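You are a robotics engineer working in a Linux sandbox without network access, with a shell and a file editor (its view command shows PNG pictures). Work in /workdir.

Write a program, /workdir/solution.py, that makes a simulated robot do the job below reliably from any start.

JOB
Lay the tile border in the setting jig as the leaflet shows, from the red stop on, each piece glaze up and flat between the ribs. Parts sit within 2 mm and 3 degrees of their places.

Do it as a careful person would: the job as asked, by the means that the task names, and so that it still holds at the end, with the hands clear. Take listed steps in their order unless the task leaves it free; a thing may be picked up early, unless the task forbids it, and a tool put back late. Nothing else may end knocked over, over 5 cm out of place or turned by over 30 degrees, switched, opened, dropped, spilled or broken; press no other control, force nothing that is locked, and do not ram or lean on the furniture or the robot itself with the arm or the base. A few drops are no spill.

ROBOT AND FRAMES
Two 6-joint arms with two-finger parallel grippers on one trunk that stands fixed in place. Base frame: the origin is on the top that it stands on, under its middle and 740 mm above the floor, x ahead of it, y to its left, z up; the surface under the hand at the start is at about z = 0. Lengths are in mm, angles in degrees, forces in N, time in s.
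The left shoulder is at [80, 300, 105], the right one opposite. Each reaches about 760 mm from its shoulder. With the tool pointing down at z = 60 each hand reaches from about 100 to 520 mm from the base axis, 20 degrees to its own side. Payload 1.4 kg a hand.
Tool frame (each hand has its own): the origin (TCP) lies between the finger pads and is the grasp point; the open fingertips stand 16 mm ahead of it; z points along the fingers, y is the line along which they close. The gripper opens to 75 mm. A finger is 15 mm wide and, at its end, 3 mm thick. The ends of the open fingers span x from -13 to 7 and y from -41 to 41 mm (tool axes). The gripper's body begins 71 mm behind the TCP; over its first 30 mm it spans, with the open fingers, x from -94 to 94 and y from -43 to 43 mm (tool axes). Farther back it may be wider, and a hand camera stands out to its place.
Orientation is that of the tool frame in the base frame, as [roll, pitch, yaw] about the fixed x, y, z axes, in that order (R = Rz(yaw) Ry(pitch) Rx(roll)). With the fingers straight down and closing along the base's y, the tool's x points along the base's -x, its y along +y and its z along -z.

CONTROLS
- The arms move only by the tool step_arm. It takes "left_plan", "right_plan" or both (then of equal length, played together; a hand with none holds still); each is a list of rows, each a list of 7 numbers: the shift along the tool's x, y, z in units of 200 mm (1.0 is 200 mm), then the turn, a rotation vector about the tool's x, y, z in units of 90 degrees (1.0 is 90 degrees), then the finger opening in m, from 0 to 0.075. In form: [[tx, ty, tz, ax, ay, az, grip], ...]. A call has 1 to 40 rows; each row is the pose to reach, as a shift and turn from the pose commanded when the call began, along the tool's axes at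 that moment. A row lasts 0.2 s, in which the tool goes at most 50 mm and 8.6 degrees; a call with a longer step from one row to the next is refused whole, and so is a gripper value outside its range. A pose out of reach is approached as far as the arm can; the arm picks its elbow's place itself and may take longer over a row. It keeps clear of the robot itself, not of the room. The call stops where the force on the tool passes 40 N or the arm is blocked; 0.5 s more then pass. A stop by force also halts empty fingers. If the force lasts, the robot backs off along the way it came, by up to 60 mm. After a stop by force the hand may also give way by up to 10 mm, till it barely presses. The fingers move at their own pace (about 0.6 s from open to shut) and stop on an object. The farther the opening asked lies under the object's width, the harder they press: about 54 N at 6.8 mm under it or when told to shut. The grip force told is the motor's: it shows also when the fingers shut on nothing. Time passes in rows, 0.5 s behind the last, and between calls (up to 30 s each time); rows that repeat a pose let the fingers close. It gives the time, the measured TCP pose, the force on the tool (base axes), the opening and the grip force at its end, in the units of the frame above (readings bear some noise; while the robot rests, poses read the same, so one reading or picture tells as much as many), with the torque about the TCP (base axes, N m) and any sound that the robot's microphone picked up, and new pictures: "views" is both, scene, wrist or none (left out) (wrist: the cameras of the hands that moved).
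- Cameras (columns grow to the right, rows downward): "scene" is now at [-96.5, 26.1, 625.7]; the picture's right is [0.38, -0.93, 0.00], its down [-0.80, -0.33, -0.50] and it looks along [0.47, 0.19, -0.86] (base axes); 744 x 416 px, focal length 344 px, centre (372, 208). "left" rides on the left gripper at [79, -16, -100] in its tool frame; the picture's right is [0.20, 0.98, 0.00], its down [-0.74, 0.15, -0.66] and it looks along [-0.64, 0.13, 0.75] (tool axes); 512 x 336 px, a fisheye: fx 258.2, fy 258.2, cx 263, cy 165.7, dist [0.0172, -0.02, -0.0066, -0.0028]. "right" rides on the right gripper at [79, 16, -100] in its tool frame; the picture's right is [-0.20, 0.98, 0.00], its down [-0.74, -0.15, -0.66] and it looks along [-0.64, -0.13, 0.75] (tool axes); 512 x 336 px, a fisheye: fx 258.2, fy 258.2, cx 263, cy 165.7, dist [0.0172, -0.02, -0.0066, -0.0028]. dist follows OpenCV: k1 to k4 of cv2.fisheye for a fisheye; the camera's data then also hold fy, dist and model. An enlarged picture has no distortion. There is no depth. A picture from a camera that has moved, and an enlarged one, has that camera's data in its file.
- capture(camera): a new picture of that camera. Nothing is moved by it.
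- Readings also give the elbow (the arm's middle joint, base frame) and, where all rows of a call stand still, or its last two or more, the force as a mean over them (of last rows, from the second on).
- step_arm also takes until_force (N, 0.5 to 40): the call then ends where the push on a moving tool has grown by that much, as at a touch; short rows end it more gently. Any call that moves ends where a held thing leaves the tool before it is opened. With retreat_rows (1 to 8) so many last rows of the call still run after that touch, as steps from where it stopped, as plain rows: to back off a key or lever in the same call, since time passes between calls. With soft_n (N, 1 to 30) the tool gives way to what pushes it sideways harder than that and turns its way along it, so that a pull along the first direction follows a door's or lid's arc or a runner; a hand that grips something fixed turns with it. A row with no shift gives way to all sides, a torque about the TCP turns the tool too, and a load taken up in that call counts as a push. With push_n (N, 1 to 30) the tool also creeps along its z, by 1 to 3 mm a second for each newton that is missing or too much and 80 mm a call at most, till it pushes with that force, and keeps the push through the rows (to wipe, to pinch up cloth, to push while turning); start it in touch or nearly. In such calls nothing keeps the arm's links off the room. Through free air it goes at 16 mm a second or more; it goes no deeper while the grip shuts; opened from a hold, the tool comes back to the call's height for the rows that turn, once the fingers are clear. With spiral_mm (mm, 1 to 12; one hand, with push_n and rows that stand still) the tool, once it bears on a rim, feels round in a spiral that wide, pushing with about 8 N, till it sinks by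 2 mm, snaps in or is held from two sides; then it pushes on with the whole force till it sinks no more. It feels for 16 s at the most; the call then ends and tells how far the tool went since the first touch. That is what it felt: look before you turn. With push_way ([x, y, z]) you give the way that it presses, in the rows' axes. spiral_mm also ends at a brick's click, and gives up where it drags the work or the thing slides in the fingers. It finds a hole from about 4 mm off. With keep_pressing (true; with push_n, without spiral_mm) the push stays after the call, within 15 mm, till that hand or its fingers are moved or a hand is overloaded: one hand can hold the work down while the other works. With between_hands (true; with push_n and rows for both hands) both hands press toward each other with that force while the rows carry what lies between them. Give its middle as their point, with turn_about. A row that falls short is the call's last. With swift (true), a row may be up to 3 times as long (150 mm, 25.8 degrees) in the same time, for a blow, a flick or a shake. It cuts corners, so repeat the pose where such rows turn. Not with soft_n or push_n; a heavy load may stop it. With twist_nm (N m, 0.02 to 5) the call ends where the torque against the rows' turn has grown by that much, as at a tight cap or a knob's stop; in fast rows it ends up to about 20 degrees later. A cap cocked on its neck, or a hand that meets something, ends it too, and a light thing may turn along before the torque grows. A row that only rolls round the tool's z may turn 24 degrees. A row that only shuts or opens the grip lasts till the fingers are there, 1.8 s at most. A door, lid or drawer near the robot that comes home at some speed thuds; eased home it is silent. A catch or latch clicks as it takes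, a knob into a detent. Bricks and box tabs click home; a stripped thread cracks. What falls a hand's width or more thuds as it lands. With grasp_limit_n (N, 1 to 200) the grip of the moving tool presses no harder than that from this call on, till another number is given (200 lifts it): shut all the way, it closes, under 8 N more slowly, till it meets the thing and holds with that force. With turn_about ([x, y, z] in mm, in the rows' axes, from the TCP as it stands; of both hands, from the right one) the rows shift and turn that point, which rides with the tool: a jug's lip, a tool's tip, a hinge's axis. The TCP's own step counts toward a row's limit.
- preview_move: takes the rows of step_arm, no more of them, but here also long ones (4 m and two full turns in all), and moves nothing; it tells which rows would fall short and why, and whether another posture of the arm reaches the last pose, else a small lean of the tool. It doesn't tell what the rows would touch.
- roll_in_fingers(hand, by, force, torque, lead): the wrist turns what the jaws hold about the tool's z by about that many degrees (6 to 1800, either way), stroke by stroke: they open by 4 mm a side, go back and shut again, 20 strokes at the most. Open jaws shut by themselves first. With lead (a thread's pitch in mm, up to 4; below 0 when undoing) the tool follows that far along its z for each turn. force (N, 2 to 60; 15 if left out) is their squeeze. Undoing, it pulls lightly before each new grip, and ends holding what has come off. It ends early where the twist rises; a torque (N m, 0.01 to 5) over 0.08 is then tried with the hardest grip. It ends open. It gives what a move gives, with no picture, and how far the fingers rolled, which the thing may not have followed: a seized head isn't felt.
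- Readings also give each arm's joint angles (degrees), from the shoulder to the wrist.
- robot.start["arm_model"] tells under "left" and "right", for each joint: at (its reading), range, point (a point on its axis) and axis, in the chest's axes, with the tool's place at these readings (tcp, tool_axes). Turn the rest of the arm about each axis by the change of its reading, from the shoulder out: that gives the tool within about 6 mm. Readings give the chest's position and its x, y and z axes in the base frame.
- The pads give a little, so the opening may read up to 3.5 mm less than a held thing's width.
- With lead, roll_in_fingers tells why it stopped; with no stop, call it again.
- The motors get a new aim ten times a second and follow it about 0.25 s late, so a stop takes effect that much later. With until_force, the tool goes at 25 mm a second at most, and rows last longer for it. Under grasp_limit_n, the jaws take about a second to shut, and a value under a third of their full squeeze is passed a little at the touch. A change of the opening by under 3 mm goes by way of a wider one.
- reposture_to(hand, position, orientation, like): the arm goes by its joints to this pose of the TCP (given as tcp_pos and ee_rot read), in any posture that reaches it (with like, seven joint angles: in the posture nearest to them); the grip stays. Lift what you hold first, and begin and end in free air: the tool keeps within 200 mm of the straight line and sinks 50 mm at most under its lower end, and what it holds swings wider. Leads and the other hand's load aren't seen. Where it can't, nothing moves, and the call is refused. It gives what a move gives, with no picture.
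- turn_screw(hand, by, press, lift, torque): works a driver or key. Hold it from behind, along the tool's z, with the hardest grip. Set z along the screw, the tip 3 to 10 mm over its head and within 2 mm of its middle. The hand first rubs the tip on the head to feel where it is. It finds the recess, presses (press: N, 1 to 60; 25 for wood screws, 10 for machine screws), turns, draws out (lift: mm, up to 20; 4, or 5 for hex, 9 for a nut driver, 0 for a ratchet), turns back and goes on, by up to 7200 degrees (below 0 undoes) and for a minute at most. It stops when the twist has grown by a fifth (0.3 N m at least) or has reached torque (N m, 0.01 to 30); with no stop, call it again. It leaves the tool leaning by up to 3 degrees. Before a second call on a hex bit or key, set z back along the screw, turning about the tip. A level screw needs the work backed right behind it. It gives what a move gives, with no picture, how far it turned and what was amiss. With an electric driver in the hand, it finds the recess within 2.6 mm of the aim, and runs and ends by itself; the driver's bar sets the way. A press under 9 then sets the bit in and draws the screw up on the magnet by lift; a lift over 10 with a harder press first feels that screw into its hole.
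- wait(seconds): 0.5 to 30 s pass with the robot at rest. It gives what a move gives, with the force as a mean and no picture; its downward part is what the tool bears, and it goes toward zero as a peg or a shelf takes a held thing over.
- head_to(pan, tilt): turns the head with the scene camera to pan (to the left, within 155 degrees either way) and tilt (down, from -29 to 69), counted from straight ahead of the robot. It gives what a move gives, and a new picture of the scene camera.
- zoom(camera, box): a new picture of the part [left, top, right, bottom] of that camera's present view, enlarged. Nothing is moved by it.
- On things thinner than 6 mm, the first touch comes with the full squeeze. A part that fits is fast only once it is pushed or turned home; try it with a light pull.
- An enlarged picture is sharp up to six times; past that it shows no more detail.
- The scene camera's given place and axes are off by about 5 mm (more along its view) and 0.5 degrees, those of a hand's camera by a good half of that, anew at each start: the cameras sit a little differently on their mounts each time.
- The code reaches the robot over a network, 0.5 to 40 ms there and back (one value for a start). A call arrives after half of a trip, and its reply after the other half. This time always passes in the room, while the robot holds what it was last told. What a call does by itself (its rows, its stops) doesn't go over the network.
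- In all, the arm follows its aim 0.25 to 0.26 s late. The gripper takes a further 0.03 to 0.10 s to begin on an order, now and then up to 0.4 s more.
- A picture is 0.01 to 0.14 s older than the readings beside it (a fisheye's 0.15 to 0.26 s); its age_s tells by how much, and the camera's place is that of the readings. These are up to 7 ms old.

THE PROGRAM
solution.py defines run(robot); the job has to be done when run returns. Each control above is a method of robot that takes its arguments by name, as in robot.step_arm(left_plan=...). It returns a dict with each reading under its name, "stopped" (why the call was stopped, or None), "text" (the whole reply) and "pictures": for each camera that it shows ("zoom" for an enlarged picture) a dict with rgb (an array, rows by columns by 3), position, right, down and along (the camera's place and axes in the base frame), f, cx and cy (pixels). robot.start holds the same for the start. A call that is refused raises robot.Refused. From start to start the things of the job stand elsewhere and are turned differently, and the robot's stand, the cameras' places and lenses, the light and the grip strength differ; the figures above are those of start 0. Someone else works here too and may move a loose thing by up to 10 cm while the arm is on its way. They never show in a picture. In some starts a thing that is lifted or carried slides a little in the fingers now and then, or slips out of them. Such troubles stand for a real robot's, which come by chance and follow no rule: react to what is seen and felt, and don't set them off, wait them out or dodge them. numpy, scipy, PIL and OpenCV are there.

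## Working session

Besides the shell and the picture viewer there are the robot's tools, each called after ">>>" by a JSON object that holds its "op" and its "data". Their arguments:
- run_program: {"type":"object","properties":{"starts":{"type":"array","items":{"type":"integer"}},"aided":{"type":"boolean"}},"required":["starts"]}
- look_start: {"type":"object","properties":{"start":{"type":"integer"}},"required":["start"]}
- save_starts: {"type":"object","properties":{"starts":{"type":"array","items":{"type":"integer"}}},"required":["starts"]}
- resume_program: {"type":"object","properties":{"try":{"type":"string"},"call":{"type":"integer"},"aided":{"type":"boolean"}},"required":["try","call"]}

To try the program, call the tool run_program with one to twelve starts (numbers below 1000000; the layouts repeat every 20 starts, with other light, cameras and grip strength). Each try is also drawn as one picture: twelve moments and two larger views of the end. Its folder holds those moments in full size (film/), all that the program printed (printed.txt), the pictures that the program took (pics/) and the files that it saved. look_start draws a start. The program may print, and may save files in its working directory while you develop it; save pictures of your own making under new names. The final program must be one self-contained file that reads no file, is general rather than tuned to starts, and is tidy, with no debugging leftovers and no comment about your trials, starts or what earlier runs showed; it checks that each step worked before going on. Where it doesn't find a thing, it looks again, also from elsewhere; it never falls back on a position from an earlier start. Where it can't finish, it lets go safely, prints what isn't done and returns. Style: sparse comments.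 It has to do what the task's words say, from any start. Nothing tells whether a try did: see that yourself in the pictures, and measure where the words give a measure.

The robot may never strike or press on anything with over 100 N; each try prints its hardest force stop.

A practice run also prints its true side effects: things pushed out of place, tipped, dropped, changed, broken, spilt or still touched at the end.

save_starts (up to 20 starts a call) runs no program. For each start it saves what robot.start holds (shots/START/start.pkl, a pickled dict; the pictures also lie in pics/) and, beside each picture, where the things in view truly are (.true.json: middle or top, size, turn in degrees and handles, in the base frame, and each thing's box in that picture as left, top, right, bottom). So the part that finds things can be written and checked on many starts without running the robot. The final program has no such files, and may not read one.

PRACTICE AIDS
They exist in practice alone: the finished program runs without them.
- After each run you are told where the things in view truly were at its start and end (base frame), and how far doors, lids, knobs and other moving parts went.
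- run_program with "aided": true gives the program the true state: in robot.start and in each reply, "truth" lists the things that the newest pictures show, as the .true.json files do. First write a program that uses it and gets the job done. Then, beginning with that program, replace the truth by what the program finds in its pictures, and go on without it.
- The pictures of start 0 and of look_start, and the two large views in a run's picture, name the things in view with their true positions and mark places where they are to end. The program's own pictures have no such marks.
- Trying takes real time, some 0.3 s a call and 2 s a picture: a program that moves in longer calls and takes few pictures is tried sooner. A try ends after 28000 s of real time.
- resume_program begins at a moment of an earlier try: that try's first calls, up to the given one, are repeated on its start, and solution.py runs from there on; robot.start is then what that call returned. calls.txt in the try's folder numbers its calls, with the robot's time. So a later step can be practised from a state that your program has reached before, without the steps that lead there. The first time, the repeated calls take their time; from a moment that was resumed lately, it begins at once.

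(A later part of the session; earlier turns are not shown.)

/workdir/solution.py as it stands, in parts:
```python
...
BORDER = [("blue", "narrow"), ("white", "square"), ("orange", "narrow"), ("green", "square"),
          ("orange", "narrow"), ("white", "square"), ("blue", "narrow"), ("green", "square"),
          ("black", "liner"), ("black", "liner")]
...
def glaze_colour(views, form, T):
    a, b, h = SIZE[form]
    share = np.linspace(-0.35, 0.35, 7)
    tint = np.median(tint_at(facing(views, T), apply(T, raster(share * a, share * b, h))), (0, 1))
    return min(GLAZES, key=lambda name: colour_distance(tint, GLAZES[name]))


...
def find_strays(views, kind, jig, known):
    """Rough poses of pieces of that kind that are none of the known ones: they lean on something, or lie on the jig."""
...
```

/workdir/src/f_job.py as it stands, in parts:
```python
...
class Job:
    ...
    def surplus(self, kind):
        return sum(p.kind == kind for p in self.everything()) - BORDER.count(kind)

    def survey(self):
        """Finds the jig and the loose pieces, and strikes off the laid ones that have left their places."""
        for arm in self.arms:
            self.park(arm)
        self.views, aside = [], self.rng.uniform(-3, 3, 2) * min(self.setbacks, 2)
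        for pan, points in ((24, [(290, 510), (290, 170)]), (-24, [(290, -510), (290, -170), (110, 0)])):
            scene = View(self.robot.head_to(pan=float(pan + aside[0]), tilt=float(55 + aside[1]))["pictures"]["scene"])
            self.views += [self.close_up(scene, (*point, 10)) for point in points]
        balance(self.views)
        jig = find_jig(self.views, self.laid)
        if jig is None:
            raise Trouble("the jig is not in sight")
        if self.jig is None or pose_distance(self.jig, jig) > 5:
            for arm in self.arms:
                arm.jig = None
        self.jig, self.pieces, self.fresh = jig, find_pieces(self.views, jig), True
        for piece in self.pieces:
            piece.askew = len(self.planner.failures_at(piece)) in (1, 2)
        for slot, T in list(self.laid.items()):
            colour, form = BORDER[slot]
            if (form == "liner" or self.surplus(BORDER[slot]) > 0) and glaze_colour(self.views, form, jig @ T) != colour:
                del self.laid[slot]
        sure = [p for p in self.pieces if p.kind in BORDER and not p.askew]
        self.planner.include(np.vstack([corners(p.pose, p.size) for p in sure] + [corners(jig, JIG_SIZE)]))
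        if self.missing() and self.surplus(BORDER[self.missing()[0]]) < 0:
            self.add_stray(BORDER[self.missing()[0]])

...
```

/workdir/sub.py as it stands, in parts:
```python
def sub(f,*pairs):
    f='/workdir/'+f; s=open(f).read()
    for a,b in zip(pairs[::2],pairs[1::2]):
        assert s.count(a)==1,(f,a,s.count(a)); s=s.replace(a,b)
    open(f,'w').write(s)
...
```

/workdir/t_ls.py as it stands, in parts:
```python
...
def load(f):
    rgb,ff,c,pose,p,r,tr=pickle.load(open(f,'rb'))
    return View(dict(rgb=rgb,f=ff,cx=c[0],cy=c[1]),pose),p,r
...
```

```bash
cd /workdir && cat src/d_scene.py src/e_plan.py
```

```text
# ---------------------------------------------------------------- finding things with the head camera

# Logarithms of red, green and blue relative to the wooden top.
GLAZES = {"blue": (-1.5, -1.05, -0.45), "orange": (0, -0.48, -0.97), "green": (-0.26, 0, 0),
          "white": (0.08, 0.22, 0.45), "grey": (-0.2, -0.12, 0.05), "bare": (-0.2, -0.35, -0.45)}
TRAY = (-0.52, -0.41, -0.18)


@dataclass(eq=False)
class Piece:
    colour: str
    form: str
    pose: np.ndarray
    askew: bool = False
    relayed: bool = False

    @property
    def size(self):
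        return SIZE[self.form]

    @property
    def kind(self):
        return self.colour, self.form

    def width(self, grip):
        """Between the fingers; the grip may also be given as its inverse, the hold."""
        return self.size[int(abs(grip[1, 1]) > 0.7)]

    def __str__(self):
        return f"{self.colour} {self.form}"


def raster(xs, ys, z=0.0):
    return np.stack(np.meshgrid(xs, ys, [z]), -1)[:, :, 0].astype(float)


def chroma(tint):
    return tint - np.mean(tint, axis=-1, keepdims=True)


def colour_distance(tint, reference):
    d = tint - np.asarray(reference)
    return np.hypot(norm(chroma(d), axis=-1), 0.5 * d.mean(-1))


def balance(views):
    """Gives each view a tint: the logarithm of its colours, less that of the wooden top under the light there."""
    table, samples = raster(np.arange(80, 500, 8), np.arange(-700, 700, 8)), []
    for view in views:
        view.tint, pixels = np.log(view.rgb + 6), view.project(table)
        values, inside = view.sample(view.tint, pixels)
        samples.append((pixels[inside], values[inside]))
    values = np.concatenate([v for _, v in samples])
    values = values[values.mean(1) > np.percentile(values.mean(1), 30)]
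    warmth = values[:, 0] - values[:, 2]
    wood = np.median(values[warmth > np.median(warmth)], 0)
    for view, (pixels, values) in zip(views, samples):
        def terms(p):
            return np.dstack([np.ones(p.shape[:-1]), p / view.rgb.shape[1::-1] - 0.5])
        light, A = np.zeros((3, 3)), terms(pixels[None])[0]
        for limit in (0.6, 0.3, 0.2, 0.15):
            off = values - A @ light - wood
            use = (norm(chroma(off), axis=1) < 0.07) & (abs(off.mean(1)) < limit)
            light = np.linalg.solve(A[use].T @ A[use] + np.eye(3), A[use].T @ (values[use] - wood))
        everywhere = raster(np.arange(view.rgb.shape[1]), np.arange(view.rgb.shape[0]))[..., :2]
        view.tint = (view.tint - wood - terms(everywhere) @ light).astype(np.float32)


def facing(views, T):
    """The views, the one with T nearest to its middle first."""
    return sorted(views, key=lambda view: abs(view.project(T[:3, 3]) / view.rgb.shape[1::-1] - 0.5).max())


def tint_at(views, X):
    """The tint at the points X in the first view that shows them, else nan."""
    result = np.full(X.shape, np.nan)
    for view in views[::-1]:
        values, inside = view.sample(view.tint, view.project(X))
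        result[inside] = values[inside]
    return result


def scan(view, image, height, cell, angles, rate, least):
    """Local maxima of rate(picture) over flat poses; the picture is the image seen from above, turned by each angle."""
    eye = view.pose[:3, 3]
    axis = view.pose[:3, :3] @ np.r_[(np.array(image.shape[1::-1]) / 2 - view.centre) / view.f, 1]
    middle, n = eye + axis * (height - eye[2]) / axis[2], int(500 / cell)
    camera = np.array([[view.f, 0, view.centre[0] - 0.5], [0, view.f, view.centre[1] - 0.5], [0, 0, 1]])
    peaks = []
    for angle in angles:
        frame = flat_pose(*middle, angle) @ shift(-n * cell, -n * cell)
        homography = camera @ (inv(view.pose) @ frame)[:3, [0, 1, 3]] * [cell, cell, 1]
        picture = cv2.warpPerspective(image, homography, (2 * n, 2 * n), flags=cv2.INTER_LINEAR | cv2.WARP_INVERSE_MAP)
        score = rate(picture)
        for row, column in np.argwhere((score > least) & (score >= cv2.dilate(score, np.ones((9, 9))))):
            T = frame @ shift(column * cell, row * cell)
            if 20 < T[0, 3] < 580 and abs(T[1, 3]) < 800:
                peaks.append((score[row, column], T))
    return peaks


def strongest(peaks, apart):
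    kept = []
    for peak in sorted(peaks, key=lambda peak: -peak[0]):
        if all(norm(peak[1][:2, 3] - other[1][:2, 3]) > apart for other in kept):
            kept.append(peak)
    return kept


def patch_mean(picture, cell, length, width):
    return cv2.blur(picture, (int(length / cell) | 1, int(width / cell) | 1))


def moved(picture, cell, x, y):
    """For each pixel, the value at (x, y) from it."""
    return np.roll(picture, (-round(y / cell), -round(x / cell)), (0, 1))


def find_jig(views, laid):
    def rate(picture):
        yellow, red = cv2.split(picture)
        sides, ends = patch_mean(yellow, 4, 300, 4), patch_mean(yellow, 4, 4, 80)
        frame = sum(moved(sides, 4, 0, s * 47) - moved(sides, 4, 0, s * 60) + 0.5 * moved(ends, 4, s * 157, 0)
                    for s in (-1, 1))
        return np.minimum(frame / 3, 0.5) * np.minimum(0.3 + moved(patch_mean(red, 4, 4, 70), 4, -166, 0), 1)

    peaks, shape = [], JigShape(laid)
    for view in views:
        r, g, b = np.moveaxis(view.tint, -1, 0)
        marks = cv2.GaussianBlur(np.clip(np.dstack([g - b - 0.1, r - g - 0.3]) * 2.5, 0, 1), (0, 0), 2)
        peaks += scan(view, marks, JIG_FLOOR + 6, 4, np.arange(0, 360, 3) * DEG, rate, 0.05)
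    fits = [fit(shape, shift(0, 0, -6) @ T, facing(views, T)[:1], spread(4, 0.3, 0.3, 1.5))
            for _, T in strongest(peaks, 60)[:3]]
    best = max(fits, key=Fit.support, default=None)
    return flat_pose(*best.pose[:2, 3], JIG_FLOOR, yaw_of(best.pose)) if best and best.support() > 0.55 else None


def tile_candidates(views, form):
    """Rectangles of the tile's size with an edge on every side and none inside."""
    a, b = SIZE[form][:2]

    def rate(picture):
        across = [np.tanh(np.sqrt(cv2.transform(cv2.Sobel(picture, -1, *order) ** 2, np.ones((1, 3)))) / 1.2)
                  for order in ((1, 0), (0, 1))]
        ends = cv2.dilate(patch_mean(across[0], 2, 1, b - 6), np.ones((1, 2)))
        flanks = cv2.dilate(patch_mean(across[1], 2, a - 6, 1), np.ones((2, 1)))
        sides = [moved(ends, 2, s * a / 2, 0) for s in (-1, 1)] + [moved(flanks, 2, 0, s * b / 2) for s in (-1, 1)]
        return (np.min(sides, 0) + np.mean(sides, 0)) / 2 - patch_mean(across[0] + across[1], 2, a - 12, b - 12)

    angles = np.arange(0, 90 if a == b else 180, 7.5) * DEG
    peaks = [peak for view in views for peak in scan(view, 2 * np.exp(view.tint / 2), 15, 2, angles, rate, 0.35)]
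    return [(score, form, shift(0, 0, -12) @ T) for score, T in strongest(peaks, 14)[:30]]


def liner_candidates(views):
    """Dark bars of the liner's size."""
    def rate(dark):
        third, flank, end = (patch_mean(dark, 3, *size) for size in ((100, 12), (280, 6), (20, 12)))
        return (np.mean([moved(third, 3, x, 0) for x in (-104, -104, 0, 104, 104)], 0)
                - np.maximum(moved(flank, 3, 0, -27), moved(flank, 3, 0, 27))
                - 0.1 * (moved(end, 3, -172, 0) + moved(end, 3, 172, 0)))

    peaks = [peak for view in views for peak in
             scan(view, np.clip(-0.7 - view.tint.mean(-1), 0, 1), 13, 3, np.arange(0, 180, 3) * DEG, rate, 0.3)]
    return [(score + 1, "liner", shift(0, 0, -11) @ T) for score, T in strongest(peaks, 25)[:12]]


def glaze_colour(views, form, T):
    a, b, h = SIZE[form]
    share = np.linspace(-0.35, 0.35, 7)
    tint = np.median(tint_at(facing(views, T), apply(T, raster(share * a, share * b, min(h, 17)))), (0, 1))
    if form == "liner":
        return "black" if tint.mean() < -0.6 else "bare"
    return min(GLAZES, key=lambda name: colour_distance(tint, GLAZES[name]))


def along_ray(T, form, eye, height):
    """The pose at another height in which a piece's top shows to the eye at the same place."""
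    ray = eye - apply(T, (0, 0, SIZE[form][2]))
    return shift(*ray * (height - T[2, 3]) / ray[2]) @ T


def identify(views, score, form, T, boxes):
    """The piece that a candidate shows, lying in a tray or on the table; None if the views do not bear it out."""
    a, b = SIZE[form][:2]
    views = facing(views, T)
    eye = views[0].pose[:3, 3]
    X = apply(T, raster(np.arange(-a / 2 - 22, a / 2 + 22, 3), np.arange(-b / 2 - 22, b / 2 + 22, 3))).reshape(-1, 3)
    ring = tint_at(views, X[None])[0][~np.any([hidden_by(*box, eye, X, 5) for box in boxes + [(T, SIZE[form])]], 0)]
    wood, tray = colour_distance(ring, 0), colour_distance(ring, TRAY)
    wood, tray = np.sum(wood < np.minimum(tray, 0.16)), np.sum(tray < np.minimum(wood, 0.22))
    if wood + tray <= 0.52 * len(ring):
        return None
    floor = TRAY_FLOOR if tray > 0.4 * wood else 0
    sigma = spread(3, 0.1, 0.1, 1.5) * [3, 1, 1, 1, 1, 1] if form == "liner" else spread(2, 0.1, 0.1, 4)
    result = fit(WHOLE[form], along_ray(T, form, eye, floor), views[:1], sigma, boxes=boxes)
    T = flat_pose(*result.pose[:2, 3], floor, yaw_of(result.pose))
    if result.support() < (0.5 if form == "liner" else 1.22 - score):
        return None
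    return Piece("black" if form == "liner" else glaze_colour(views, form, T), form, T)


def find_pieces(views, jig):
    """The loose pieces, those outside the jig."""
    candidates = liner_candidates(views) + tile_candidates(views, "square") + tile_candidates(views, "narrow")
    pieces = []
    for score, form, T in sorted(candidates, key=lambda candidate: -candidate[0]):
        boxes = [(p.pose, p.size) for p in pieces] + [(shift(0, 0, -JIG_FLOOR) @ jig, JIG_SIZE)]
        if all(box_distance(*box, T[:3, 3]) > 6 for box in boxes):
            pieces += filter(None, [identify(views, score, form, T, boxes)])
    return pieces


def find_strays(views, kind, jig, known):
    """(score, piece) for rough poses of pieces of that kind that are none of the known ones: they lean on something,
    or lie on the jig. What lies square with the jig is more likely a part of it."""
    colour, form = kind
    strays = []
    for score, _, T in liner_candidates(views) if form == "liner" else tile_candidates(views, form):
        eye = facing(views, T)[0].pose[:3, 3]
        twins = [along_ray(p.pose, form, eye, T[2, 3]) for p in known + [p for _, p in strays] if p.kind == kind]
        if glaze_colour(views, form, T) != colour or any(
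                box_distance(twin, SIZE[form], corners(T, np.multiply(SIZE[form], 0.5))).max() < 3 for twin in twins):
            continue
        pose = along_ray(T, form, eye, JIG_FLOOR + 6)
        if box_distance(jig, JIG_SIZE, pose[:3, 3]) > 0:
            pose = along_ray(T, form, eye, 10)
        elif abs(np.sin(2 * yaw_of(inv(jig) @ pose))) < np.sin(14 * DEG):
            score -= 0.8
        strays.append((score, Piece(colour, form, pose, askew=True)))
    return strays


def room_on_table(views, lifted):
    """A function that tells how far the bare top extends around points, once those pieces are lifted off it."""
    cell, corner = 4, np.array([-40, -640])
    X = raster(corner[0] + np.arange(130) * cell, corner[1] + np.arange(320) * cell)
    off = np.fmin.reduce([colour_distance(tint_at([view], X), 0) for view in views])
    bare = ndimage.median_filter(off < 0.14, 3)
    for piece in lifted:
        bare |= hidden_by(piece.pose, piece.size, views[0].pose[:3, 3], X.reshape(-1, 3), 8).reshape(bare.shape)
    solid = ndimage.binary_dilation(ndimage.binary_opening(~bare, np.ones((5, 5))), iterations=3)
    specks = ndimage.binary_fill_holes(bare) & ~solid
    room = ndimage.distance_transform_edt(np.pad(bare | specks, 1))[1:-1, 1:-1] * cell
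    return lambda points: ndimage.map_coordinates(room, ((points[:, :2] - corner) / cell).T[::-1], order=1)


# ---------------------------------------------------------------- planning

TRAVEL, HIGH = 56, 95
CARRY = {"narrow": 46, "square": 46, "liner": 56, "fallen liner": 56}
GRIP_HEIGHT = {"narrow": 4.0, "square": 4.0, "liner": 9.5}
ROLL = (-23 * DEG, 44 * DEG)
TILTS = np.array([0, 8, -8, 16, -16, 24, -24]) * DEG
HAND = np.array([(x, y, z) for x in (-94, 94) for y in (-43, 43) for z in (-71, -110)])
POSTS, POST_RADII = np.array([(-20, 0, 0), *BASES.values()]), np.array([60, 80, 80])


def post_gap(arm, T):
    """The room that the hand's camera and the wrist have left before they are too near to the robot's posts."""
    parts = apply(T, [arm.estimator.nominal_camera[:3, 3] + [6, 0, 0], inv(TOOL)[:3, 3]])
    return (norm((parts[:, None] - POSTS)[..., :2], axis=-1) - POST_RADII - [[0], [45]]).min()


def liner_gap(pose):
    return (box_distance(pose, SIZE["liner"], POSTS) - POST_RADII).min()


def rolling(pose, grip, way):
    """Tool poses that roll a fallen liner that way about its axis, and one that draws the fingers back from it."""
    level = tool_over(0, yaw_of(grip @ DOWN), 0)
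    poses = [pose @ shift(0, 0, 8) @ turn(0, way * angle) @ level for angle in np.linspace(*ROLL, 12)]
    return poses, poses[-1] @ shift(0, 0, -48)


def lifted(T, height):
    return shift(0, 0, height - T[2, 3]) @ T


def tool_over(height, spin, tilt):
    """The tool with its fingertips at that height over the origin, leaning about the line along which it closes."""
    T = turn(2, spin) @ turn(1, -tilt) @ DOWN @ shift(*-TIP_CORNERS.mean(0))
    return shift(0, 0, height - tip_height(T)) @ T


def finger_room(piece, grip, others):
    """The gap that is free beside the two gripped sides."""
    sides = [(x, y * piece.width(grip) / 2, 0) for x in (-12, 0, 12) for y in (-1, 1)]
    points = apply(piece.pose @ turn(2, yaw_of(grip)), sides)
    return min([box_distance(p.pose, p.size, points).min() for p in others if p is not piece], default=99)


class Planner:
    """Keeps hands and liners clear of the robot's own posts, and of whatever stands behind and beside the job."""

    def __init__(self):
        self.outline, self.far, self.rng = np.zeros((1, 3)), 500, np.random.default_rng(0)
        self.failures = []

    def include(self, points):
        self.outline = np.r_[self.outline, points]
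        self.far = self.outline[:, 0].max()

    def failures_at(self, piece):
        """The tool poses in which picking failed at that piece."""
        return [T for T in self.failures if norm((T - piece.pose)[:2, 3]) < 22]

    def clear(self, arm, T, hold=None, margin=3, gap=-20):
        """Whether the arm reaches T without touching anything; hold is given for a liner in the hand."""
        hand, y = apply(T, HAND), self.outline[:, 1]
        behind = hand[:, 0] > self.far + 35 + 0.3 * hand[:, 2]
        beside = (hand[:, 1] < y.min() - 120) | (hand[:, 1] > y.max() + 120)
        stretched = norm((hand - BASES[arm.side])[:, :2], axis=1) > 465
        if arm.margin(T) < margin or (behind | beside & stretched).any() or post_gap(arm, T) < margin:
            return False
        if hold is None:
            return True
        return corners(T @ hold, SIZE["liner"])[:, 0].max() < self.far + 20 and liner_gap(T @ hold) > gap

    def effort(self, arm, form, pose, grip):
        """The cost of gripping or releasing a piece at that pose; infinite if it cannot be done."""
        ends = [pose @ grip, lifted(pose, max(CARRY[form] + 6, pose[2, 3] + 35)) @ grip]
        if not all(self.clear(arm, T, inv(grip) if "liner" in form else None) for T in ends):
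            return np.inf
        crowding = [apply(ends[0], HAND)[:, 0].max() - self.far - 20, 25 - post_gap(arm, ends[0]),
                    170 - to_polar(arm.side, ends[0])[1], 20 - liner_gap(pose) if "liner" in form else 0]
        return 25 / min(arm.margin(T) for T in ends) + np.maximum(crowding, 0).sum() / 5

    def grips(self, arm, piece, others):
        """(cost, grip) for each way in which the arm can pick the piece up."""
        options = []
        for spin, tilt in itertools.product(np.arange(0, 6, np.pi if piece.form == "liner" else np.pi / 2), TILTS):
            grip = tool_over(GRIP_HEIGHT[piece.form], spin, tilt)
            lean, slope = np.arcsin(np.clip((piece.pose @ grip)[2, :2], -1, 1))
            cost = (self.effort(arm, piece.form, piece.pose, grip)
                    + (max(abs(tilt), abs(lean)) ** 2 + slope ** 2) / (8 * DEG) ** 2)
            if cost < np.inf:
                tried = sum(abs(T[:, 1] @ piece.pose @ grip[:, 1]) > 0.7 for T in self.failures_at(piece))
                crosswise = piece.width(grip) != piece.size[1]
                cramped = max(0, 14 - finger_room(piece, grip, others))
                options.append((cost + 3 * cramped + 6 * tried + 9 * crosswise, grip))
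        return options

    def seat(self, arm, form, grip, start, jig, slot):
        """(cost, the piece's pose in the jig) for the best way round, coming from the tool pose start. The camera sees
        more from the empty side."""
        options = []
        for spin in np.arange(2) * np.pi + (0 if abs(grip[1, 1]) > 0.7 else np.pi / 2):
            pose = shift(*np.multiply(SLOTS[slot], (0.998, 0.99, 1))) @ turn(2, spin)
            swing = abs(to_polar(arm.side, jig @ pose @ grip) - to_polar(arm.side, start))[3]
            extra = swing if form == "liner" else 1.5 * ((pose @ grip)[0, 0] < 0)
            options.append((self.effort(arm, form, jig @ pose, grip) + extra, pose))
        return min(options, key=lambda option: option[0])

    def direct(self, arm, piece, others, jig, slot):
        """(cost, grip) for each way in which the arm can take the piece to its slot."""
        options = [(cost + self.seat(arm, piece.form, grip, piece.pose @ grip, jig, slot)[0], grip)
                   for cost, grip in self.grips(arm, piece, others) if piece.width(grip) == piece.size[1]]
        return [option for option in options if option[0] < np.inf]

    def spots(self, piece, room, arms):
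        """Poses on the bare table, those handiest for these arms first."""
        axis = np.linspace(-0.5, 0.5, 15)[:, None] * [piece.size[0], 0, 0]
        spots = [flat_pose(x, y, 0, yaw * DEG) for x in range(50, 400, 15) for y in range(-560, 561, 20)
                 for yaw in range(0, 360, 20)]
        spots.sort(key=lambda T: max(abs(norm(T[:2, 3] - BASES[arm.side][:2]) - 290) for arm in arms)
                   + self.rng.uniform(0, 60))
        return itertools.islice((T for T in spots if room(apply(T, axis)).min() > piece.size[1] / 2 + 18), 800)

    def rolling_spot(self, arm, grip, ways, room, boxes):
        """The first of these ways that there is room to roll the held liner, and the pose to set it down in."""
        body = np.vstack([HAND * [share, 1, 1] for share in np.linspace(-1, 1, 9)]
                         + [(FINGER + [0, 18, 0]) * [1, sign, 1] for sign in (-1, 1)])
        for way in ways:
            options = []
            for pose in self.spots(arm.held, room, [arm]):
                roll, away = rolling(pose, grip, way)
                X, poses = apply(roll[-1], body), roll[::3] + [roll[-1], away]
                if (all(box_distance(T, size, X[X[:, 2] < T[2, 3] + size[2] + 4]).min() > 12 for T, size in boxes)
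                        and all(self.clear(arm, T) for T in poses)):
                    cramped = 12 * (room(X[X[:, 2] < 12]).min() < 8) + 25 / min(map(arm.margin, poses))
                    options.append((self.effort(arm, arm.held.form, pose, grip) + cramped, pose))
            cost, pose = min(options, key=lambda option: option[0], default=(np.inf, None))
            if cost < np.inf:
                return way, pose
        return None, None

    def turning_spot(self, arm, grips, room):
        """A pose on the table in which the arm can hold its liner with each of these grips."""
        cost, pose = min(((sum(self.effort(arm, arm.held.form, pose, grip) for grip in grips), pose)
                          for pose in self.spots(arm.held, room, [arm])), key=lambda o: o[0], default=(np.inf, None))
        if cost == np.inf:
            raise Trouble("there is no room to stand the liner up")
        return pose

    def relay(self, giver, taker, piece, others, room, jig, slot):
        """(cost, grip, pose) for ways to set the piece down on the bare table where the taker can go on with it."""
        grips, options = self.grips(giver, piece, others), []
        if not grips or not self.grips(taker, Piece(piece.colour, piece.form, jig @ shift(*SLOTS[slot])), []):
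            return []
        for pose in self.spots(piece, room, [giver, taker]):
            cost, grip = min(((c + self.effort(giver, piece.form, pose, g), g) for c, g in grips), key=lambda o: o[0])
            onward = cost < np.inf and self.direct(taker, Piece(piece.colour, piece.form, pose), [], jig, slot)
            if onward:
                options.append((cost + min(c for c, _ in onward), grip, pose))
            if len(options) == 25:
                break
        return options

    def route(self, arm, goal):
        """Poses that lead to the goal; by way of others if the direct swing is not clear."""
        hold = arm.hold if arm.held and "liner" in arm.held.form else None
        start, pace = arm.pose(), 0.6 if arm.held else 1
        gap = 0 if hold is None else min(0, liner_gap(start @ hold) - 3, liner_gap(goal @ hold) - 3)
        a, b = to_polar(arm.side, start), to_polar(arm.side, goal)

        def passable(T):
            return self.clear(arm, T, hold, 2, gap) or min(pose_distance(T, end) for end in (start, goal)) < 12

        def length(vias):
            return sum(norm((d - c) * [300, 1, 1, 100, 0, 0]) + 40 for c, d in zip([a] + vias, vias + [b]))

        for count in (0, 400, 1500):
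            detours = [[]]
            for _ in range(count):
                detours.append([a + (b - a) * s for s in np.sort(self.rng.uniform(0, 1, self.rng.integers(1, 4)))])
                for via in detours[-1]:
                    via[[0, 3]] += self.rng.normal(size=2) * [0.3, 0.5]
                    via[1] = self.rng.uniform(190, 400)
            for vias in sorted(detours, key=length):
                if all(passable(from_polar(arm.side, via)) for via in vias):
                    poses = [T for c, d in zip([a] + vias, vias + [b]) for T in arc(arm.side, c, d, pace)]
                    if all(map(passable, poses)):
                        return poses
        raise Trouble("there is no clear way for the hand")

    def side_view(self, arm, pose, height):
        """A tool pose over a piece, from which the camera sees it from another side than it does now."""
        seen_from = arm.pose()
        for tilt, spin in itertools.product(TILTS, np.array([90, -90, 120, -120, 60, -60, 40, -40]) * DEG):
            T = shift(*pose[:2, 3]) @ tool_over(height, yaw_of(seen_from @ DOWN) + spin, tilt)
            if self.clear(arm, T) and abs(to_polar(arm.side, T)[3] - to_polar(arm.side, seen_from)[3]) < np.pi:
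                return T
        raise Trouble("the piece cannot be seen from the side")

    def top_view(self, arm, pose, grip, height):
        """A tool pose over a piece, turned as for the grip and, if it can be, with the camera in line with it."""
        for share, ahead, tilt in itertools.product((1, 0.5, 0), (0, 25, -25, 50, -50), TILTS):
            frame = flat_pose(*pose[:2, 3], 0, yaw_of(pose @ grip @ DOWN))
            T = frame @ shift(ahead, -share * arm.estimator.nominal_camera[1, 3]) @ tool_over(height, 0, tilt)
            if self.clear(arm, T):
                return T
        return lifted(pose, height - tip_height(grip)) @ grip

    def leading_end(self, arm, pose):
        """The end of a liner to set down first: that for which the arm has more play while the other overhangs."""
        return max((1, -1), key=lambda s: arm.margin(pose @ shift(-26 * s) @ turn(1, 3 * DEG * s) @ inv(arm.hold)))

    def probe(self, arm, slots, y):
        """The first of these slots at which the arm can touch a liner and the tile beside it, and the two poses."""
        here = to_polar(arm.side, arm.pose())[3]
        for slot, tilt in itertools.product(slots, TILTS):
            pairs = [[arm.jig @ shift(SLOTS[slot][0], aside) @ tool_over(SIZE[form][2], spin * DEG, tilt)
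                      for aside, form in ((y, "liner"), (0, "square"))] for spin in (0, 90, 180, 270)]
            pairs = [pair for pair in pairs if all(self.clear(arm, shift(0, 0, z) @ T) for T in pair for z in (0, 15))]
            if pairs:
                return slot, min(pairs, key=lambda pair: abs(to_polar(arm.side, pair[0])[3] - here))
        raise Trouble("the liner is out of reach")

    def viewpoints(self, arm, jig, count):
        """Tool poses, as unlike each other as can be, from which the hand camera sees the jig well."""
        options = []
        for _ in range(4000):
            tilt, distance = self.rng.uniform(-10, 35), self.rng.uniform(170, 360)
            frame = jig @ shift(self.rng.uniform(-110, 110)) @ turn(2, self.rng.uniform(-np.pi, np.pi))
            lean = turn(1, -tilt * DEG) @ turn(0, self.rng.uniform(-8, 8) * DEG)
            T = frame @ lean @ DOWN @ shift(0.4 * distance - 79, 0, 100 - 0.92 * distance)
            if T[2, 3] > 90 and self.clear(arm, shift(15) @ T, margin=6) and self.clear(arm, T, margin=6):
                options.append((arm.estimator.joints_for(T) * [2, 2, 2, 2, 2, 1], distance / 120 + abs(tilt) / 50, T))
        chosen = []
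        while options and len(chosen) < count:
            chosen.append(max(options, key=lambda o: min([norm(o[0] - c[0]) for c in chosen], default=0) - o[1]))
            options = [o for o in options if o is not chosen[-1]]
        return [T for _, _, T in chosen]
```

```bash
cd /workdir && cat src_dbg/z_debug.py src_dbg/inject.py src_dbg/keeplog.py t_scene2.py show.sh lib.py sub.py; ls /tmp/sv | head -5; ls /tmp/sv | wc -l
```

```text
# ======== DEV HOOKS
import pickle, time, functools, traceback
from PIL import Image
np.set_printoptions(precision=2, suppress=True, linewidth=170)
DBG = dict(n=0, truth={}, t=0, log=[], job=None, fits=[])
def P(*a):
    with open('dbg.txt', 'a') as f: print(f"[{DBG['t']:.0f}]", *a, file=f)
def tilt_of(T): return np.arccos(np.clip(T[2, 2], -1, 1))
def pv(T):
    v = to_vector(T); return np.r_[v[:3], v[3:] / DEG]
class Spy:
    def __init__(self, robot): self.r, self.start, self.Refused, self.calls = robot, robot.start, robot.Refused, 0
    def __getattr__(self, name):
        def call(**k):
            out = getattr(self.r, name)(**k); self.calls += 1
            DBG['t'] = out.get('t', DBG['t']); DBG['calls'] = self.calls
            if out.get('truth'): DBG['truth'] = out['truth']
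            if out.get('stopped'): P('STOPPED', name, self.calls, out['stopped'])
            if name != 'preview_move' and ('short' in out['text'] or 'reach' in out['text']): P('TEXT', self.calls, [l for l in out['text'].split('\n') if 'reach' in l or 'short' in l])
            DBG['last'] = out
            if 'sound' in out and out['sound']: P('SOUND', out['sound'])
            return out
        return call
def _draw(view, F, im=None):
    im = np.clip(view.rgb, 0, 255).astype('uint8') if im is None else im
    if len(F.points):
        for u, ok in zip(view.project(apply(F.pose, F.points)), F.found):
            if abs(u).max() < 3000: cv2.circle(im, tuple(((u - .5) * 16).astype(int)), 16, (0, 255, 255) if ok else (255, 0, 0), -1, cv2.LINE_AA, 4)
    return im
_fit = fit
def fit(shape, T, views, sigma, pivot=(0, 0, 0), boxes=(), search=2):
    F = _fit(shape, T, views, sigma, pivot, boxes, search)
    v = views[0]
    if hasattr(v, 'num'):
        for w in views:
            w.ims = getattr(w, 'ims', {}); w.ims[getattr(shape, 'form', 'jig')] = (w.project(apply(F.pose, F.points)) if len(F.points) else [], F.found)
            im = np.clip(w.rgb, 0, 255).astype('uint8'); im[w.blocked > 0, 2] |= 64
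            for U, found in w.ims.values():
                for u, ok in zip(U, found):
                    if abs(u).max() < 3000: cv2.circle(im, tuple(((u - .5) * 16).astype(int)), 14, (0, 255, 255) if ok else (255, 0, 0), -1, cv2.LINE_AA, 4)
            Image.fromarray(im).save(f'h{w.num:03d}.jpg', quality=90)
        Pv = shift(*pivot)
        if VERBOSE: P(f'   fit#{v.num}', getattr(shape, 'form', 'jig'), f'sup {F.support():.2f}/{len(F.found)}', pv(inv(T @ Pv) @ F.pose @ Pv))
        DBG['fits'].append((v.num, getattr(shape, 'form', 'jig'), getattr(shape, 'laid', getattr(shape, 'lowest', 0)), T, [(w.num, w.pose.copy()) for w in views], sigma, pivot, boxes, search, F.pose))
    return F
_look = Arm.look
def look(self):
    v = _look(self); DBG['n'] += 1; v.num = DBG['n']
    DBG['log'].append(dict(num=v.num, side=self.side, rgb=v.rgb.astype('uint8'), f=v.f, centre=v.centre, blocked=np.packbits(v.blocked), q=self.q, opening=self.opening, tool=self.pose(), mount=v.mount, truth=DBG['truth'], call=DBG['calls']))
    DBG['log'] = DBG['log'][-2:]
    return v
Arm.look = look
def wrap(cls, name, after=None, before=None):
    f = getattr(cls, name)
    @functools.wraps(f)
    def g(self, *a, **k):
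        if before: before(self, *a)
        c0 = DBG.get('calls', 0); r = f(self, *a, **k); DBG['used'] = DBG.get('calls', 0) - c0
        if after: after(self, r, *a)
        return r
    setattr(cls, name, g)
def true_in_jig(slot):
    tr = DBG['truth']; J = [t for t in tr if 'jig' in t['name']]
    if not J: return ''
    J = flat_pose(*J[0]['centre'][:2], 0, J[0]['yaw'] * DEG); at = apply(J, SLOTS[slot])
    C = [t for t in tr if t['name'].endswith(('tile', 'liner')) and BORDER[slot][1] in t['name']]
    if not C: return ''
    t = min(C, key=lambda t: norm(at[:2] - t['centre'][:2]))
    return f"TRUE {t['name']} {(apply(inv(J), t['centre']) - SLOTS[slot])[:2]} z{t['foot_top_z']} mid {t['centre'][2] - 22 - SIZE[BORDER[slot][1]][2] / 2} tilt {t['tilt']}"
def near_truth(T):
    C = [t for t in DBG['truth'] if t['name'].endswith(('tile', 'liner'))]
    t = min(C, key=lambda t: norm(T[:3, 3] + [0, 0, 6] - t['centre'])) if C else None
    return t and f"TRUE {t['name']} {t['centre']} yaw {t['yaw']} tilt {t['tilt']} z {t['foot_top_z']}"
def after_survey(job, views):
    DBG['ns'] = DBG.get('ns', -1) + 1
    P('survey jig', job.jig[:2, 3], f'{yaw_of(job.jig) / DEG:.0f}', f'far {job.planner.far:.0f}', '; '.join(f'{"ASKEW " * int(p.askew)}{p} {p.pose[0,3]:.0f},{p.pose[1,3]:.0f},{p.pose[2,3]:.0f}' for p in sorted(job.pieces, key=lambda p: not p.askew)))
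    odd = {t['name']: t for s in DBG['scene'][-5:] for t in s['truth'] if t['name'].endswith(('tile', 'liner')) and (t['tilt'] > 1 or t['foot_top_z'][0] not in (0, 4, 22))}
    if odd: pickle.dump(DBG['scene'][-5:], open(f"odd{DBG['ns']:02d}.pkl", 'wb'))
    DBG['scene'] = []
    for t in odd.values(): P('  ODD', t['name'], t['centre'], 'yaw', t['yaw'], 'tilt', t['tilt'], t['foot_top_z'])
_close = Job.close_up
def close_up(self, *a):
    v = _close(self, *a); DBG.setdefault('scene', []).append(dict(rgb=v.rgb.astype('uint8'), f=v.f, centre=v.centre, pose=v.pose, truth=DBG['truth'], call=DBG['calls'], laid=dict(self.laid))); return v
Job.close_up = close_up
wrap(Job, 'survey', after_survey)
wrap(Job, 'calibrate', lambda j, r, a: P('calibrated', a.side, 'mount', a.estimator.mean[MOUNT][:3], 'offs', a.estimator.mean[OFFSET] / DEG, 'jig', a.jig[:3, 3]))
wrap(Arm, 'locate_camera', lambda a, r, v: P('locate_camera', r, a.estimator.mean[MOUNT][:3]), lambda a, v: P('mount before', a.estimator.mean[MOUNT][:3]))
wrap(Job, 'pick', None, lambda j, a, p, g, spot, slot: P(f"PICK call {DBG['calls']}", a.side, 'ASKEW' * int(p.askew), p, p.pose[:3, 3], f'spin {yaw_of(g @ DOWN) / DEG:.0f} tilt {180 - tilt_of(g) / DEG:.0f}', '' if spot is None else f'relay {spot[:2, 3]}'))
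wrap(Job, 'grasp', lambda j, r, a, p, *x: P(f'grasped {a.opening:.1f} {p.form} hold', pv(a.hold @ x[1])))
wrap(Job, 'put_down', None, lambda j, a, T, *x: P(f"PUT call {DBG['calls']}", T[:3, 3]))
def rel(s, r): return pv(inv(shift(*SLOTS[s]) @ turn(2, np.round(yaw_of(r) / (np.pi / 2)) * np.pi / 2)) @ r)
wrap(Job, 'inspect', lambda j, r, a, s: P('  inspect', rel(s, inv(a.jig) @ a.pose() @ a.hold), 'tips %.1f' % tip_height(inv(a.hold)), 'SLID' * int(pose_distance(a.first_hold, a.hold) > 6), pv(inv(a.first_hold) @ a.hold).round(1), true_in_jig(s)))
wrap(Arm, 'settle', lambda a, r, T, *x: VERBOSE and P('  settle', r, DBG['used'], pv(inv(T) @ a.pose())))
wrap(Arm, 'touch', lambda a, r, T, *x: P('  touch %.1f' % r, DBG['used'], 'tipz %.1f' % tip_height(a.pose())))
wrap(Arm, 'slide', lambda a, r, *x: P('  slide', r, DBG['used']))
wrap(Job, 'examine', lambda j, r, a, s, f, p: P('  EXAMINE', rel(s, r), np.array(misfit(f, r, s)), true_in_jig(s)))
wrap(Arm, 'sink', lambda a, r, T: VERBOSE and P('  sink', DBG['used'], pv(inv(T) @ a.pose())))
_lt = Job.locate_tile
def locate_tile(self, arm, piece, grip):
    try: return _lt(self, arm, piece, grip)
    finally: pickle.dump((DBG['log'][-2:], piece.pose, piece.form, facing(self.views, piece.pose)[0].pose[:3, 3]), open(f"lt{DBG['n']:03d}.pkl", 'wb'))
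Job.locate_tile = locate_tile
wrap(Job, 'roll', None, lambda j, a, p, g, w: P('ROLL', w, p.pose[:2, 3], '%.0f' % (yaw_of(p.pose) / DEG)))
for _n in ('locate_tile', 'locate_liner'):
    wrap(Job, _n, lambda j, r, a, p, g: P('  LOCATE', pv(r), 'rough', p.pose[:3, 3], near_truth(r)))
wrap(Job, 'stand_up', None, lambda j, a, p, g: p.form != 'liner' and P(f"STANDUP call {DBG['calls']}"))
wrap(Job, 'place', lambda j, r, a, s, g: P('LAID', s, pv(inv(shift(*SLOTS[s])) @ j.laid[s]) if s in j.laid else None, true_in_jig(s)))
wrap(Job, 'feel', lambda j, r, a, s, p: P('  FEEL ends', apply(r, [(-154, 0, 0), (154, 0, 0)])[:, 2], 'y %.2f' % (r[1, 3] - SLOTS[s][1]), true_in_jig(s)))
for _n in ('insert_tile', 'insert_liner'):
    wrap(Job, _n, lambda j, r, a, s, *x: P('  INSERT', r, x[1:], pv(inv(a.jig @ x[0]) @ a.pose() @ a.hold), pv(inv(a.first_hold) @ a.hold).round(1)))
_move = Arm.move
def move(self, T, **k):
    r = _move(self, T, **k)
    if TRACE and self.held and 'liner' in self.held.form and self.jig is not None and (self.pose() @ self.hold)[2, 3] < 42:
        P('     mv', r, 'cmd', apply(inv(self.jig) @ T @ self.hold, [(-154, 0, 0), (154, 0, 0)]).ravel().round(1), 'is', apply(inv(self.jig) @ self.pose() @ self.hold, [(-154, 0, 0), (154, 0, 0)]).ravel().round(1), 'F', np.round(np.array(DBG['last'][self.side + '_ft_force']) @ self.jig[:3, :3], 1))
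    if TRACE and self.grip == 1: P('     tv', r, 'cmd %.1f is %.1f' % (tip_height(T), tip_height(self.pose())), 'Fz', DBG['last'][self.side + '_ft_force'][2])
    return r
Arm.move = move
TRACE = True
VERBOSE = True
_Tinit = Trouble.__init__
Trouble.__init__ = lambda self, *a: (P('TROUBLE', *a, 'call', DBG.get('calls'), 'pic', DBG['n']), _Tinit(self, *a))[1]
_run = run
def run(robot):
    t0 = time.time()
    try: _run(Spy(robot))
    except Exception: print(traceback.format_exc()[-900:]); P(traceback.format_exc())
    finally:
        pickle.dump(DBG.get('scene', [])[:0], open('scene.pkl', 'wb')); P('calls', DBG.get('calls'), 'looks', DBG['n'], 'real %.0f' % (time.time() - t0), 'cpu %.0f' % time.process_time())
_ls = liner_shift
def liner_shift(v, p):
    r = _ls(v, p); P('  SHIFT', r); return r
# dev only: lets pieces fall in mid-swing. DROPS = {slot: count}
IRNG = np.random.default_rng(int(time.time() * 1000) % 100000)
_follow = Arm.follow
def follow(self, poses, **k):
    job, slot = DBG.get('job'), DBG.get('slot')
    if self.held and self.held.form != 'fallen liner' and len(poses) > 8 and DROPS.get(slot, 0) and not k and DBG.get('carry') and IRNG.random() < 0.8:
        DROPS[slot] -= 1; DBG['carry'] = False; job.setbacks = -1; job.planner.failures = []
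        n = int(len(poses) * IRNG.uniform(0.1, 0.95))
        if self.held.form != 'liner' and IRNG.random() < 0.6:
            d = [box_distance(job.jig, np.subtract(JIG_SIZE, 60), T[:3, 3]) for T in poses]
            if min(d) < 25: n = max(0, int(np.argmin(abs(np.array(d) - IRNG.uniform(20, 55)))) - 1)
        cmds = [forward(self.side, self.estimator.joints_for(T) + self.lead) for T in poses[:n + 3]]
        if n > 12 and not self.send(cmds[:n - 10]): return False
        cmds = cmds[n - 10 if n > 12 else 0:]
        rows = [to_vector(inv(self.command) @ T) / np.repeat([200, 90 * DEG], 3) for T in cmds]
        g = [0] * (len(rows) - 3) + [(self.held.width(self.hold) + 5) / 1000] * 3
        self.read(self.robot.step_arm(**{self.side + '_plan': [[*map(float, r), x] for r, x in zip(rows, g)]}))
        self.in_step = False; self.resume(); self.rise(80); self.set_grip(0)
        P('INJECTED DROP', self.held, self.pose()[:3, 3])
        return False
    return _follow(self, poses, **k)
Arm.follow = follow
_pick2 = Job.pick
def pick2(self, *a):
    DBG['carry'] = False; g = _pick2(self, *a); DBG['carry'] = True; return g
Job.pick = pick2
_fill = Job.fill
def fill2(self, slot):
    DBG.update(slot=slot, job=self)
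    ok = _fill(self, slot)
    while not ok and self.setbacks < 8 and DBG['t'] < 4000: ok = _fill(self, slot)
    return ok
Job.fill = fill2
# dev only: saves the views of liner_shift
_ls2 = liner_shift
def liner_shift(v, p):
    r = _ls2(v, p); pickle.dump((v.rgb.astype('uint8'), v.f, v.centre, v.pose, p, r, DBG['truth']), open(f'ls{v.num:03d}.pkl', 'wb')); return r
import os; os.environ['OMP_NUM_THREADS']='1'; os.environ['OPENBLAS_NUM_THREADS']='1'
exec(open('/workdir/lib.py').read())
cv2.setNumThreads(1)
from multiprocessing import Pool
def one(f):
    tr,S=pickle.load(open(f,'rb')); t=time.time(); V=[mkview(s) for s in S]; balance(V); laid=S[0].get('laid',{})
    J=find_jig(V,laid)
    if J is None: return f[8:-4],'NO JIG',0,[]
    ps=find_pieces(V,J); out=[]; seen=set()
    T=[x for x in tr if (x['name'].endswith('tile') or 'liner' in x['name']) and not (x['foot_top_z'][0]==22 and x['tilt']<1)]
    for p in ps:
        i=min(range(len(T)),key=lambda i:norm(p.pose[:2,3]-T[i]['centre'][:2]),default=None); x=T[i] if T else None
        if x and norm(p.pose[:2,3]-x['centre'][:2])<22 and p.form in x['name']:
            seen.add(i); dy=(yaw_of(p.pose)/DEG-x['yaw']+45)%90-45
            if p.colour not in x['name'] or p.pose[2,3]!=x['foot_top_z'][0] or abs(dy)>4: out.append(f'{x["name"]} z{x["foot_top_z"]}:{p} z{p.pose[2,3]} dyaw {dy:.0f}')
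        elif p.kind in BORDER: out.append(f'EXTRA {p} {p.pose[:3,3].round()}')
    out+=[f'MISSED {T[i]["name"]} {T[i]["centre"]} tilt {T[i]["tilt"]}' for i in range(len(T)) if i not in seen and 'grey' not in T[i]['name']]
    known=ps+[Piece(*BORDER[s],J@L) for s,L in laid.items()]
    if 'strays' in sys.argv:
        for kind in set(BORDER): out+=[f'STRAY {p} {p.pose[:3,3].round()}' for p in find_strays(V,kind,J,known)[:1]]
    return f[8:-4],' | '.join(out),time.time()-t
if __name__=='__main__':
    fs=[f for f in sorted(glob.glob('/tmp/sv/*.pkl')) if not [a for a in sys.argv[1:] if a!='strays'] or any(a in f for a in sys.argv[1:])]; ts=[]
    for r in Pool(2).imap(one,fs):
        ts.append(r[2])
        if r[1]: print(*r[:2],flush=True)
    print(len(ts),'surveys, mean %.1f max %.1f s'%(np.mean(ts),max(ts)))
#!/bin/bash
# show.sh RUN pattern
for d in /workdir/runs/$1_start*; do echo "== $(basename $d) $(tail -1 $d/dbg.txt)"; grep -E "$2" $d/dbg.txt | cut -c1-${3:-200}; done
import sys,pickle,time,glob
exec('\n'.join(open(f).read() for f in sorted(glob.glob('/workdir/src/*.py'))))
from mont import mont
np.set_printoptions(precision=2,suppress=True,linewidth=170)
def pv(T):
    v=to_vector(T); return np.r_[v[:3],v[3:]/DEG]
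def load(run):
    L,F,S=pickle.load(open(f'/workdir/runs/{run}/log.pkl','rb'))[:3]; return {l['num']:l for l in L},F,S
def mkview(l,pose=None):
    v=View(dict(rgb=l['rgb'],f=l['f'],cx=l['centre'][0],cy=l['centre'][1]),pose if pose is not None else l['pose'] if 'pose' in l else l['tool']@l['mount'])
    if 'blocked' in l and l['blocked'].ndim==1: v.blocked=np.unpackbits(l['blocked']).reshape(v.blocked.shape)
    return v
def crop(v,X,pad=20,k=4,pts=(),gamma=1):
    u=v.project(X); a=np.maximum(u.min(0).astype(int)-pad,0); b=u.max(0).astype(int)+pad
    im=(255*(v.rgb[a[1]:b[1],a[0]:b[0]]/255)**gamma).astype('uint8'); im=cv2.resize(im,None,fx=k,fy=k,interpolation=cv2.INTER_CUBIC)
    for P,c in zip(pts,[(0,255,255),(255,0,255),(0,255,0)]):
        for p in (v.project(P)-a)*k-.5: cv2.circle(im,tuple((p*16).astype(int)),20,c,-1,cv2.LINE_AA,4)
    return im
def epts(shape,T,v): return apply(T,shape.edges(apply(inv(T),v.pose[:3,3]))[:,:3])
def sub(f,*pairs):
    f='/workdir/'+f; s=open(f).read()
    for a,b in zip(pairs[::2],pairs[1::2]):
        assert s.count(a)==1,(f,a,s.count(a)); s=s.replace(a,b)
    open(f,'w').write(s)
def between(f,a,b,new):
    f='/workdir/'+f; s=open(f).read(); assert s.count(a)==1,(a,s.count(a)); i=s.index(a); j=s.index(b,i+1) if b else len(s)
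    open(f,'w').write(s[:i]+new+s[j:])
020_start10_0.pkl
020_start11_0.pkl
020_start13_0.pkl
020_start15_0.pkl
020_start15_1.pkl
91
```

```bash
cd /workdir && cp keep/clean_028.py solution.py && python - <<'E'
from sub import *
sub('src/f_job.py','''            colour, form = BORDER[slot]
            if (form == "liner" or self.surplus(BORDER[slot]) > 0) and glaze_colour(self.views, form, jig @ T) != colour:
''','''            colour, form = kind = BORDER[slot]
            if (form == "liner" or self.surplus(kind) > 0) and glaze_colour(self.views, form, jig @ T) != colour:
''')
sub('t_scene2.py',"for p in find_strays(V,kind,J,known)[:1]]","for s,p in sorted(find_strays(V,kind,J,known),key=lambda f:-f[0])[:1]]")
E
awk 'length>120{print FILENAME": "FNR}' src/*.py; time python t_scene2.py 2>&1 | cut -c1-220 | tail -50
```

```text
020_start15_2 white square tile z[4.0, 39.0]:white square z4.0 dyaw 8
020_start18_0 EXTRA orange narrow [461. 524.   4.] | MISSED orange narrow tile [447.0, 507.0, 10.0] tilt 0
020_start19_0 EXTRA black liner [ 311. -197.    4.] | MISSED black pencil liner [333.0, -201.0, 15.0] tilt 0
020_start6_0 EXTRA black liner [411. 415.   0.]
025_start26_0 EXTRA black liner [414. 407.   0.]
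91 surveys, mean 3.7 max 4.6 s
real	2m51.081s
user	5m34.197s
sys	0m3.107s
```

```bash
cd /workdir && ls shots shots/3 shots/3/pics 2>/dev/null | head -50; python - <<'E'
import json,glob
for d in sorted(glob.glob('/workdir/shots/*'),key=lambda s:int(s.split('/')[-1])):
    names=set()
    for f in glob.glob(d+'/**/*.true.json',recursive=True):
        j=json.load(open(f))
        L=j if isinstance(j,list) else j.get('things',j)
        for t in L: names.add(t['name'])
    print(d.split('/')[-1],len(names),sorted(n for n in names if 'tile' not in n))
E
```

```text
shots:
0
1
10
11
12
13
14
15
16
17
18
19
2
3
4
5
6
7
8
9

shots/3:
pics
start.pkl

shots/3/pics:
000_left.json
000_left.png
000_left.true.json
000_right.json
000_right.png
000_right.true.json
000_scene.json
000_scene.png
000_scene.true.json
0 11 ['black pencil liner', 'grey trim tray', 'red t-shirt', 'setting jig']
1 11 ['black pencil liner', 'grey trim tray', 'red t-shirt', 'setting jig']
2 11 ['black pencil liner', 'grey trim tray', 'red t-shirt', 'setting jig']
3 11 ['black pencil liner', 'grey trim tray', 'red t-shirt', 'setting jig']
4 11 ['black pencil liner', 'grey trim tray', 'red t-shirt', 'setting jig']
5 11 ['black pencil liner', 'grey trim tray', 'red t-shirt', 'setting jig']
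6 11 ['black pencil liner', 'grey trim tray', 'setting jig', 'yellow t-shirt']
7 11 ['black pencil liner', 'grey trim tray', 'red t-shirt', 'setting jig']
8 11 ['black pencil liner', 'grey trim tray', 'red t-shirt', 'setting jig']
9 11 ['black pencil liner', 'grey trim tray', 'red t-shirt', 'setting jig']
10 11 ['black pencil liner', 'grey trim tray', 'red t-shirt', 'setting jig']
11 11 ['black pencil liner', 'grey trim tray', 'red t-shirt', 'setting jig']
12 11 ['black pencil liner', 'grey trim tray', 'red t-shirt', 'setting jig']
13 11 ['black pencil liner', 'grey trim tray', 'red t-shirt', 'setting jig']
14 11 ['black pencil liner', 'grey trim tray', 'red t-shirt', 'setting jig']
15 11 ['black pencil liner', 'grey trim tray', 'red t-shirt', 'setting jig']
16 11 ['black pencil liner', 'grey trim tray', 'red t-shirt', 'setting jig']
17 11 ['black pencil liner', 'grey trim tray', 'red t-shirt', 'setting jig']
18 11 ['black pencil liner', 'grey trim tray', 'red t-shirt', 'setting jig']
19 11 ['black pencil liner', 'grey trim tray', 'red t-shirt', 'setting jig']
```

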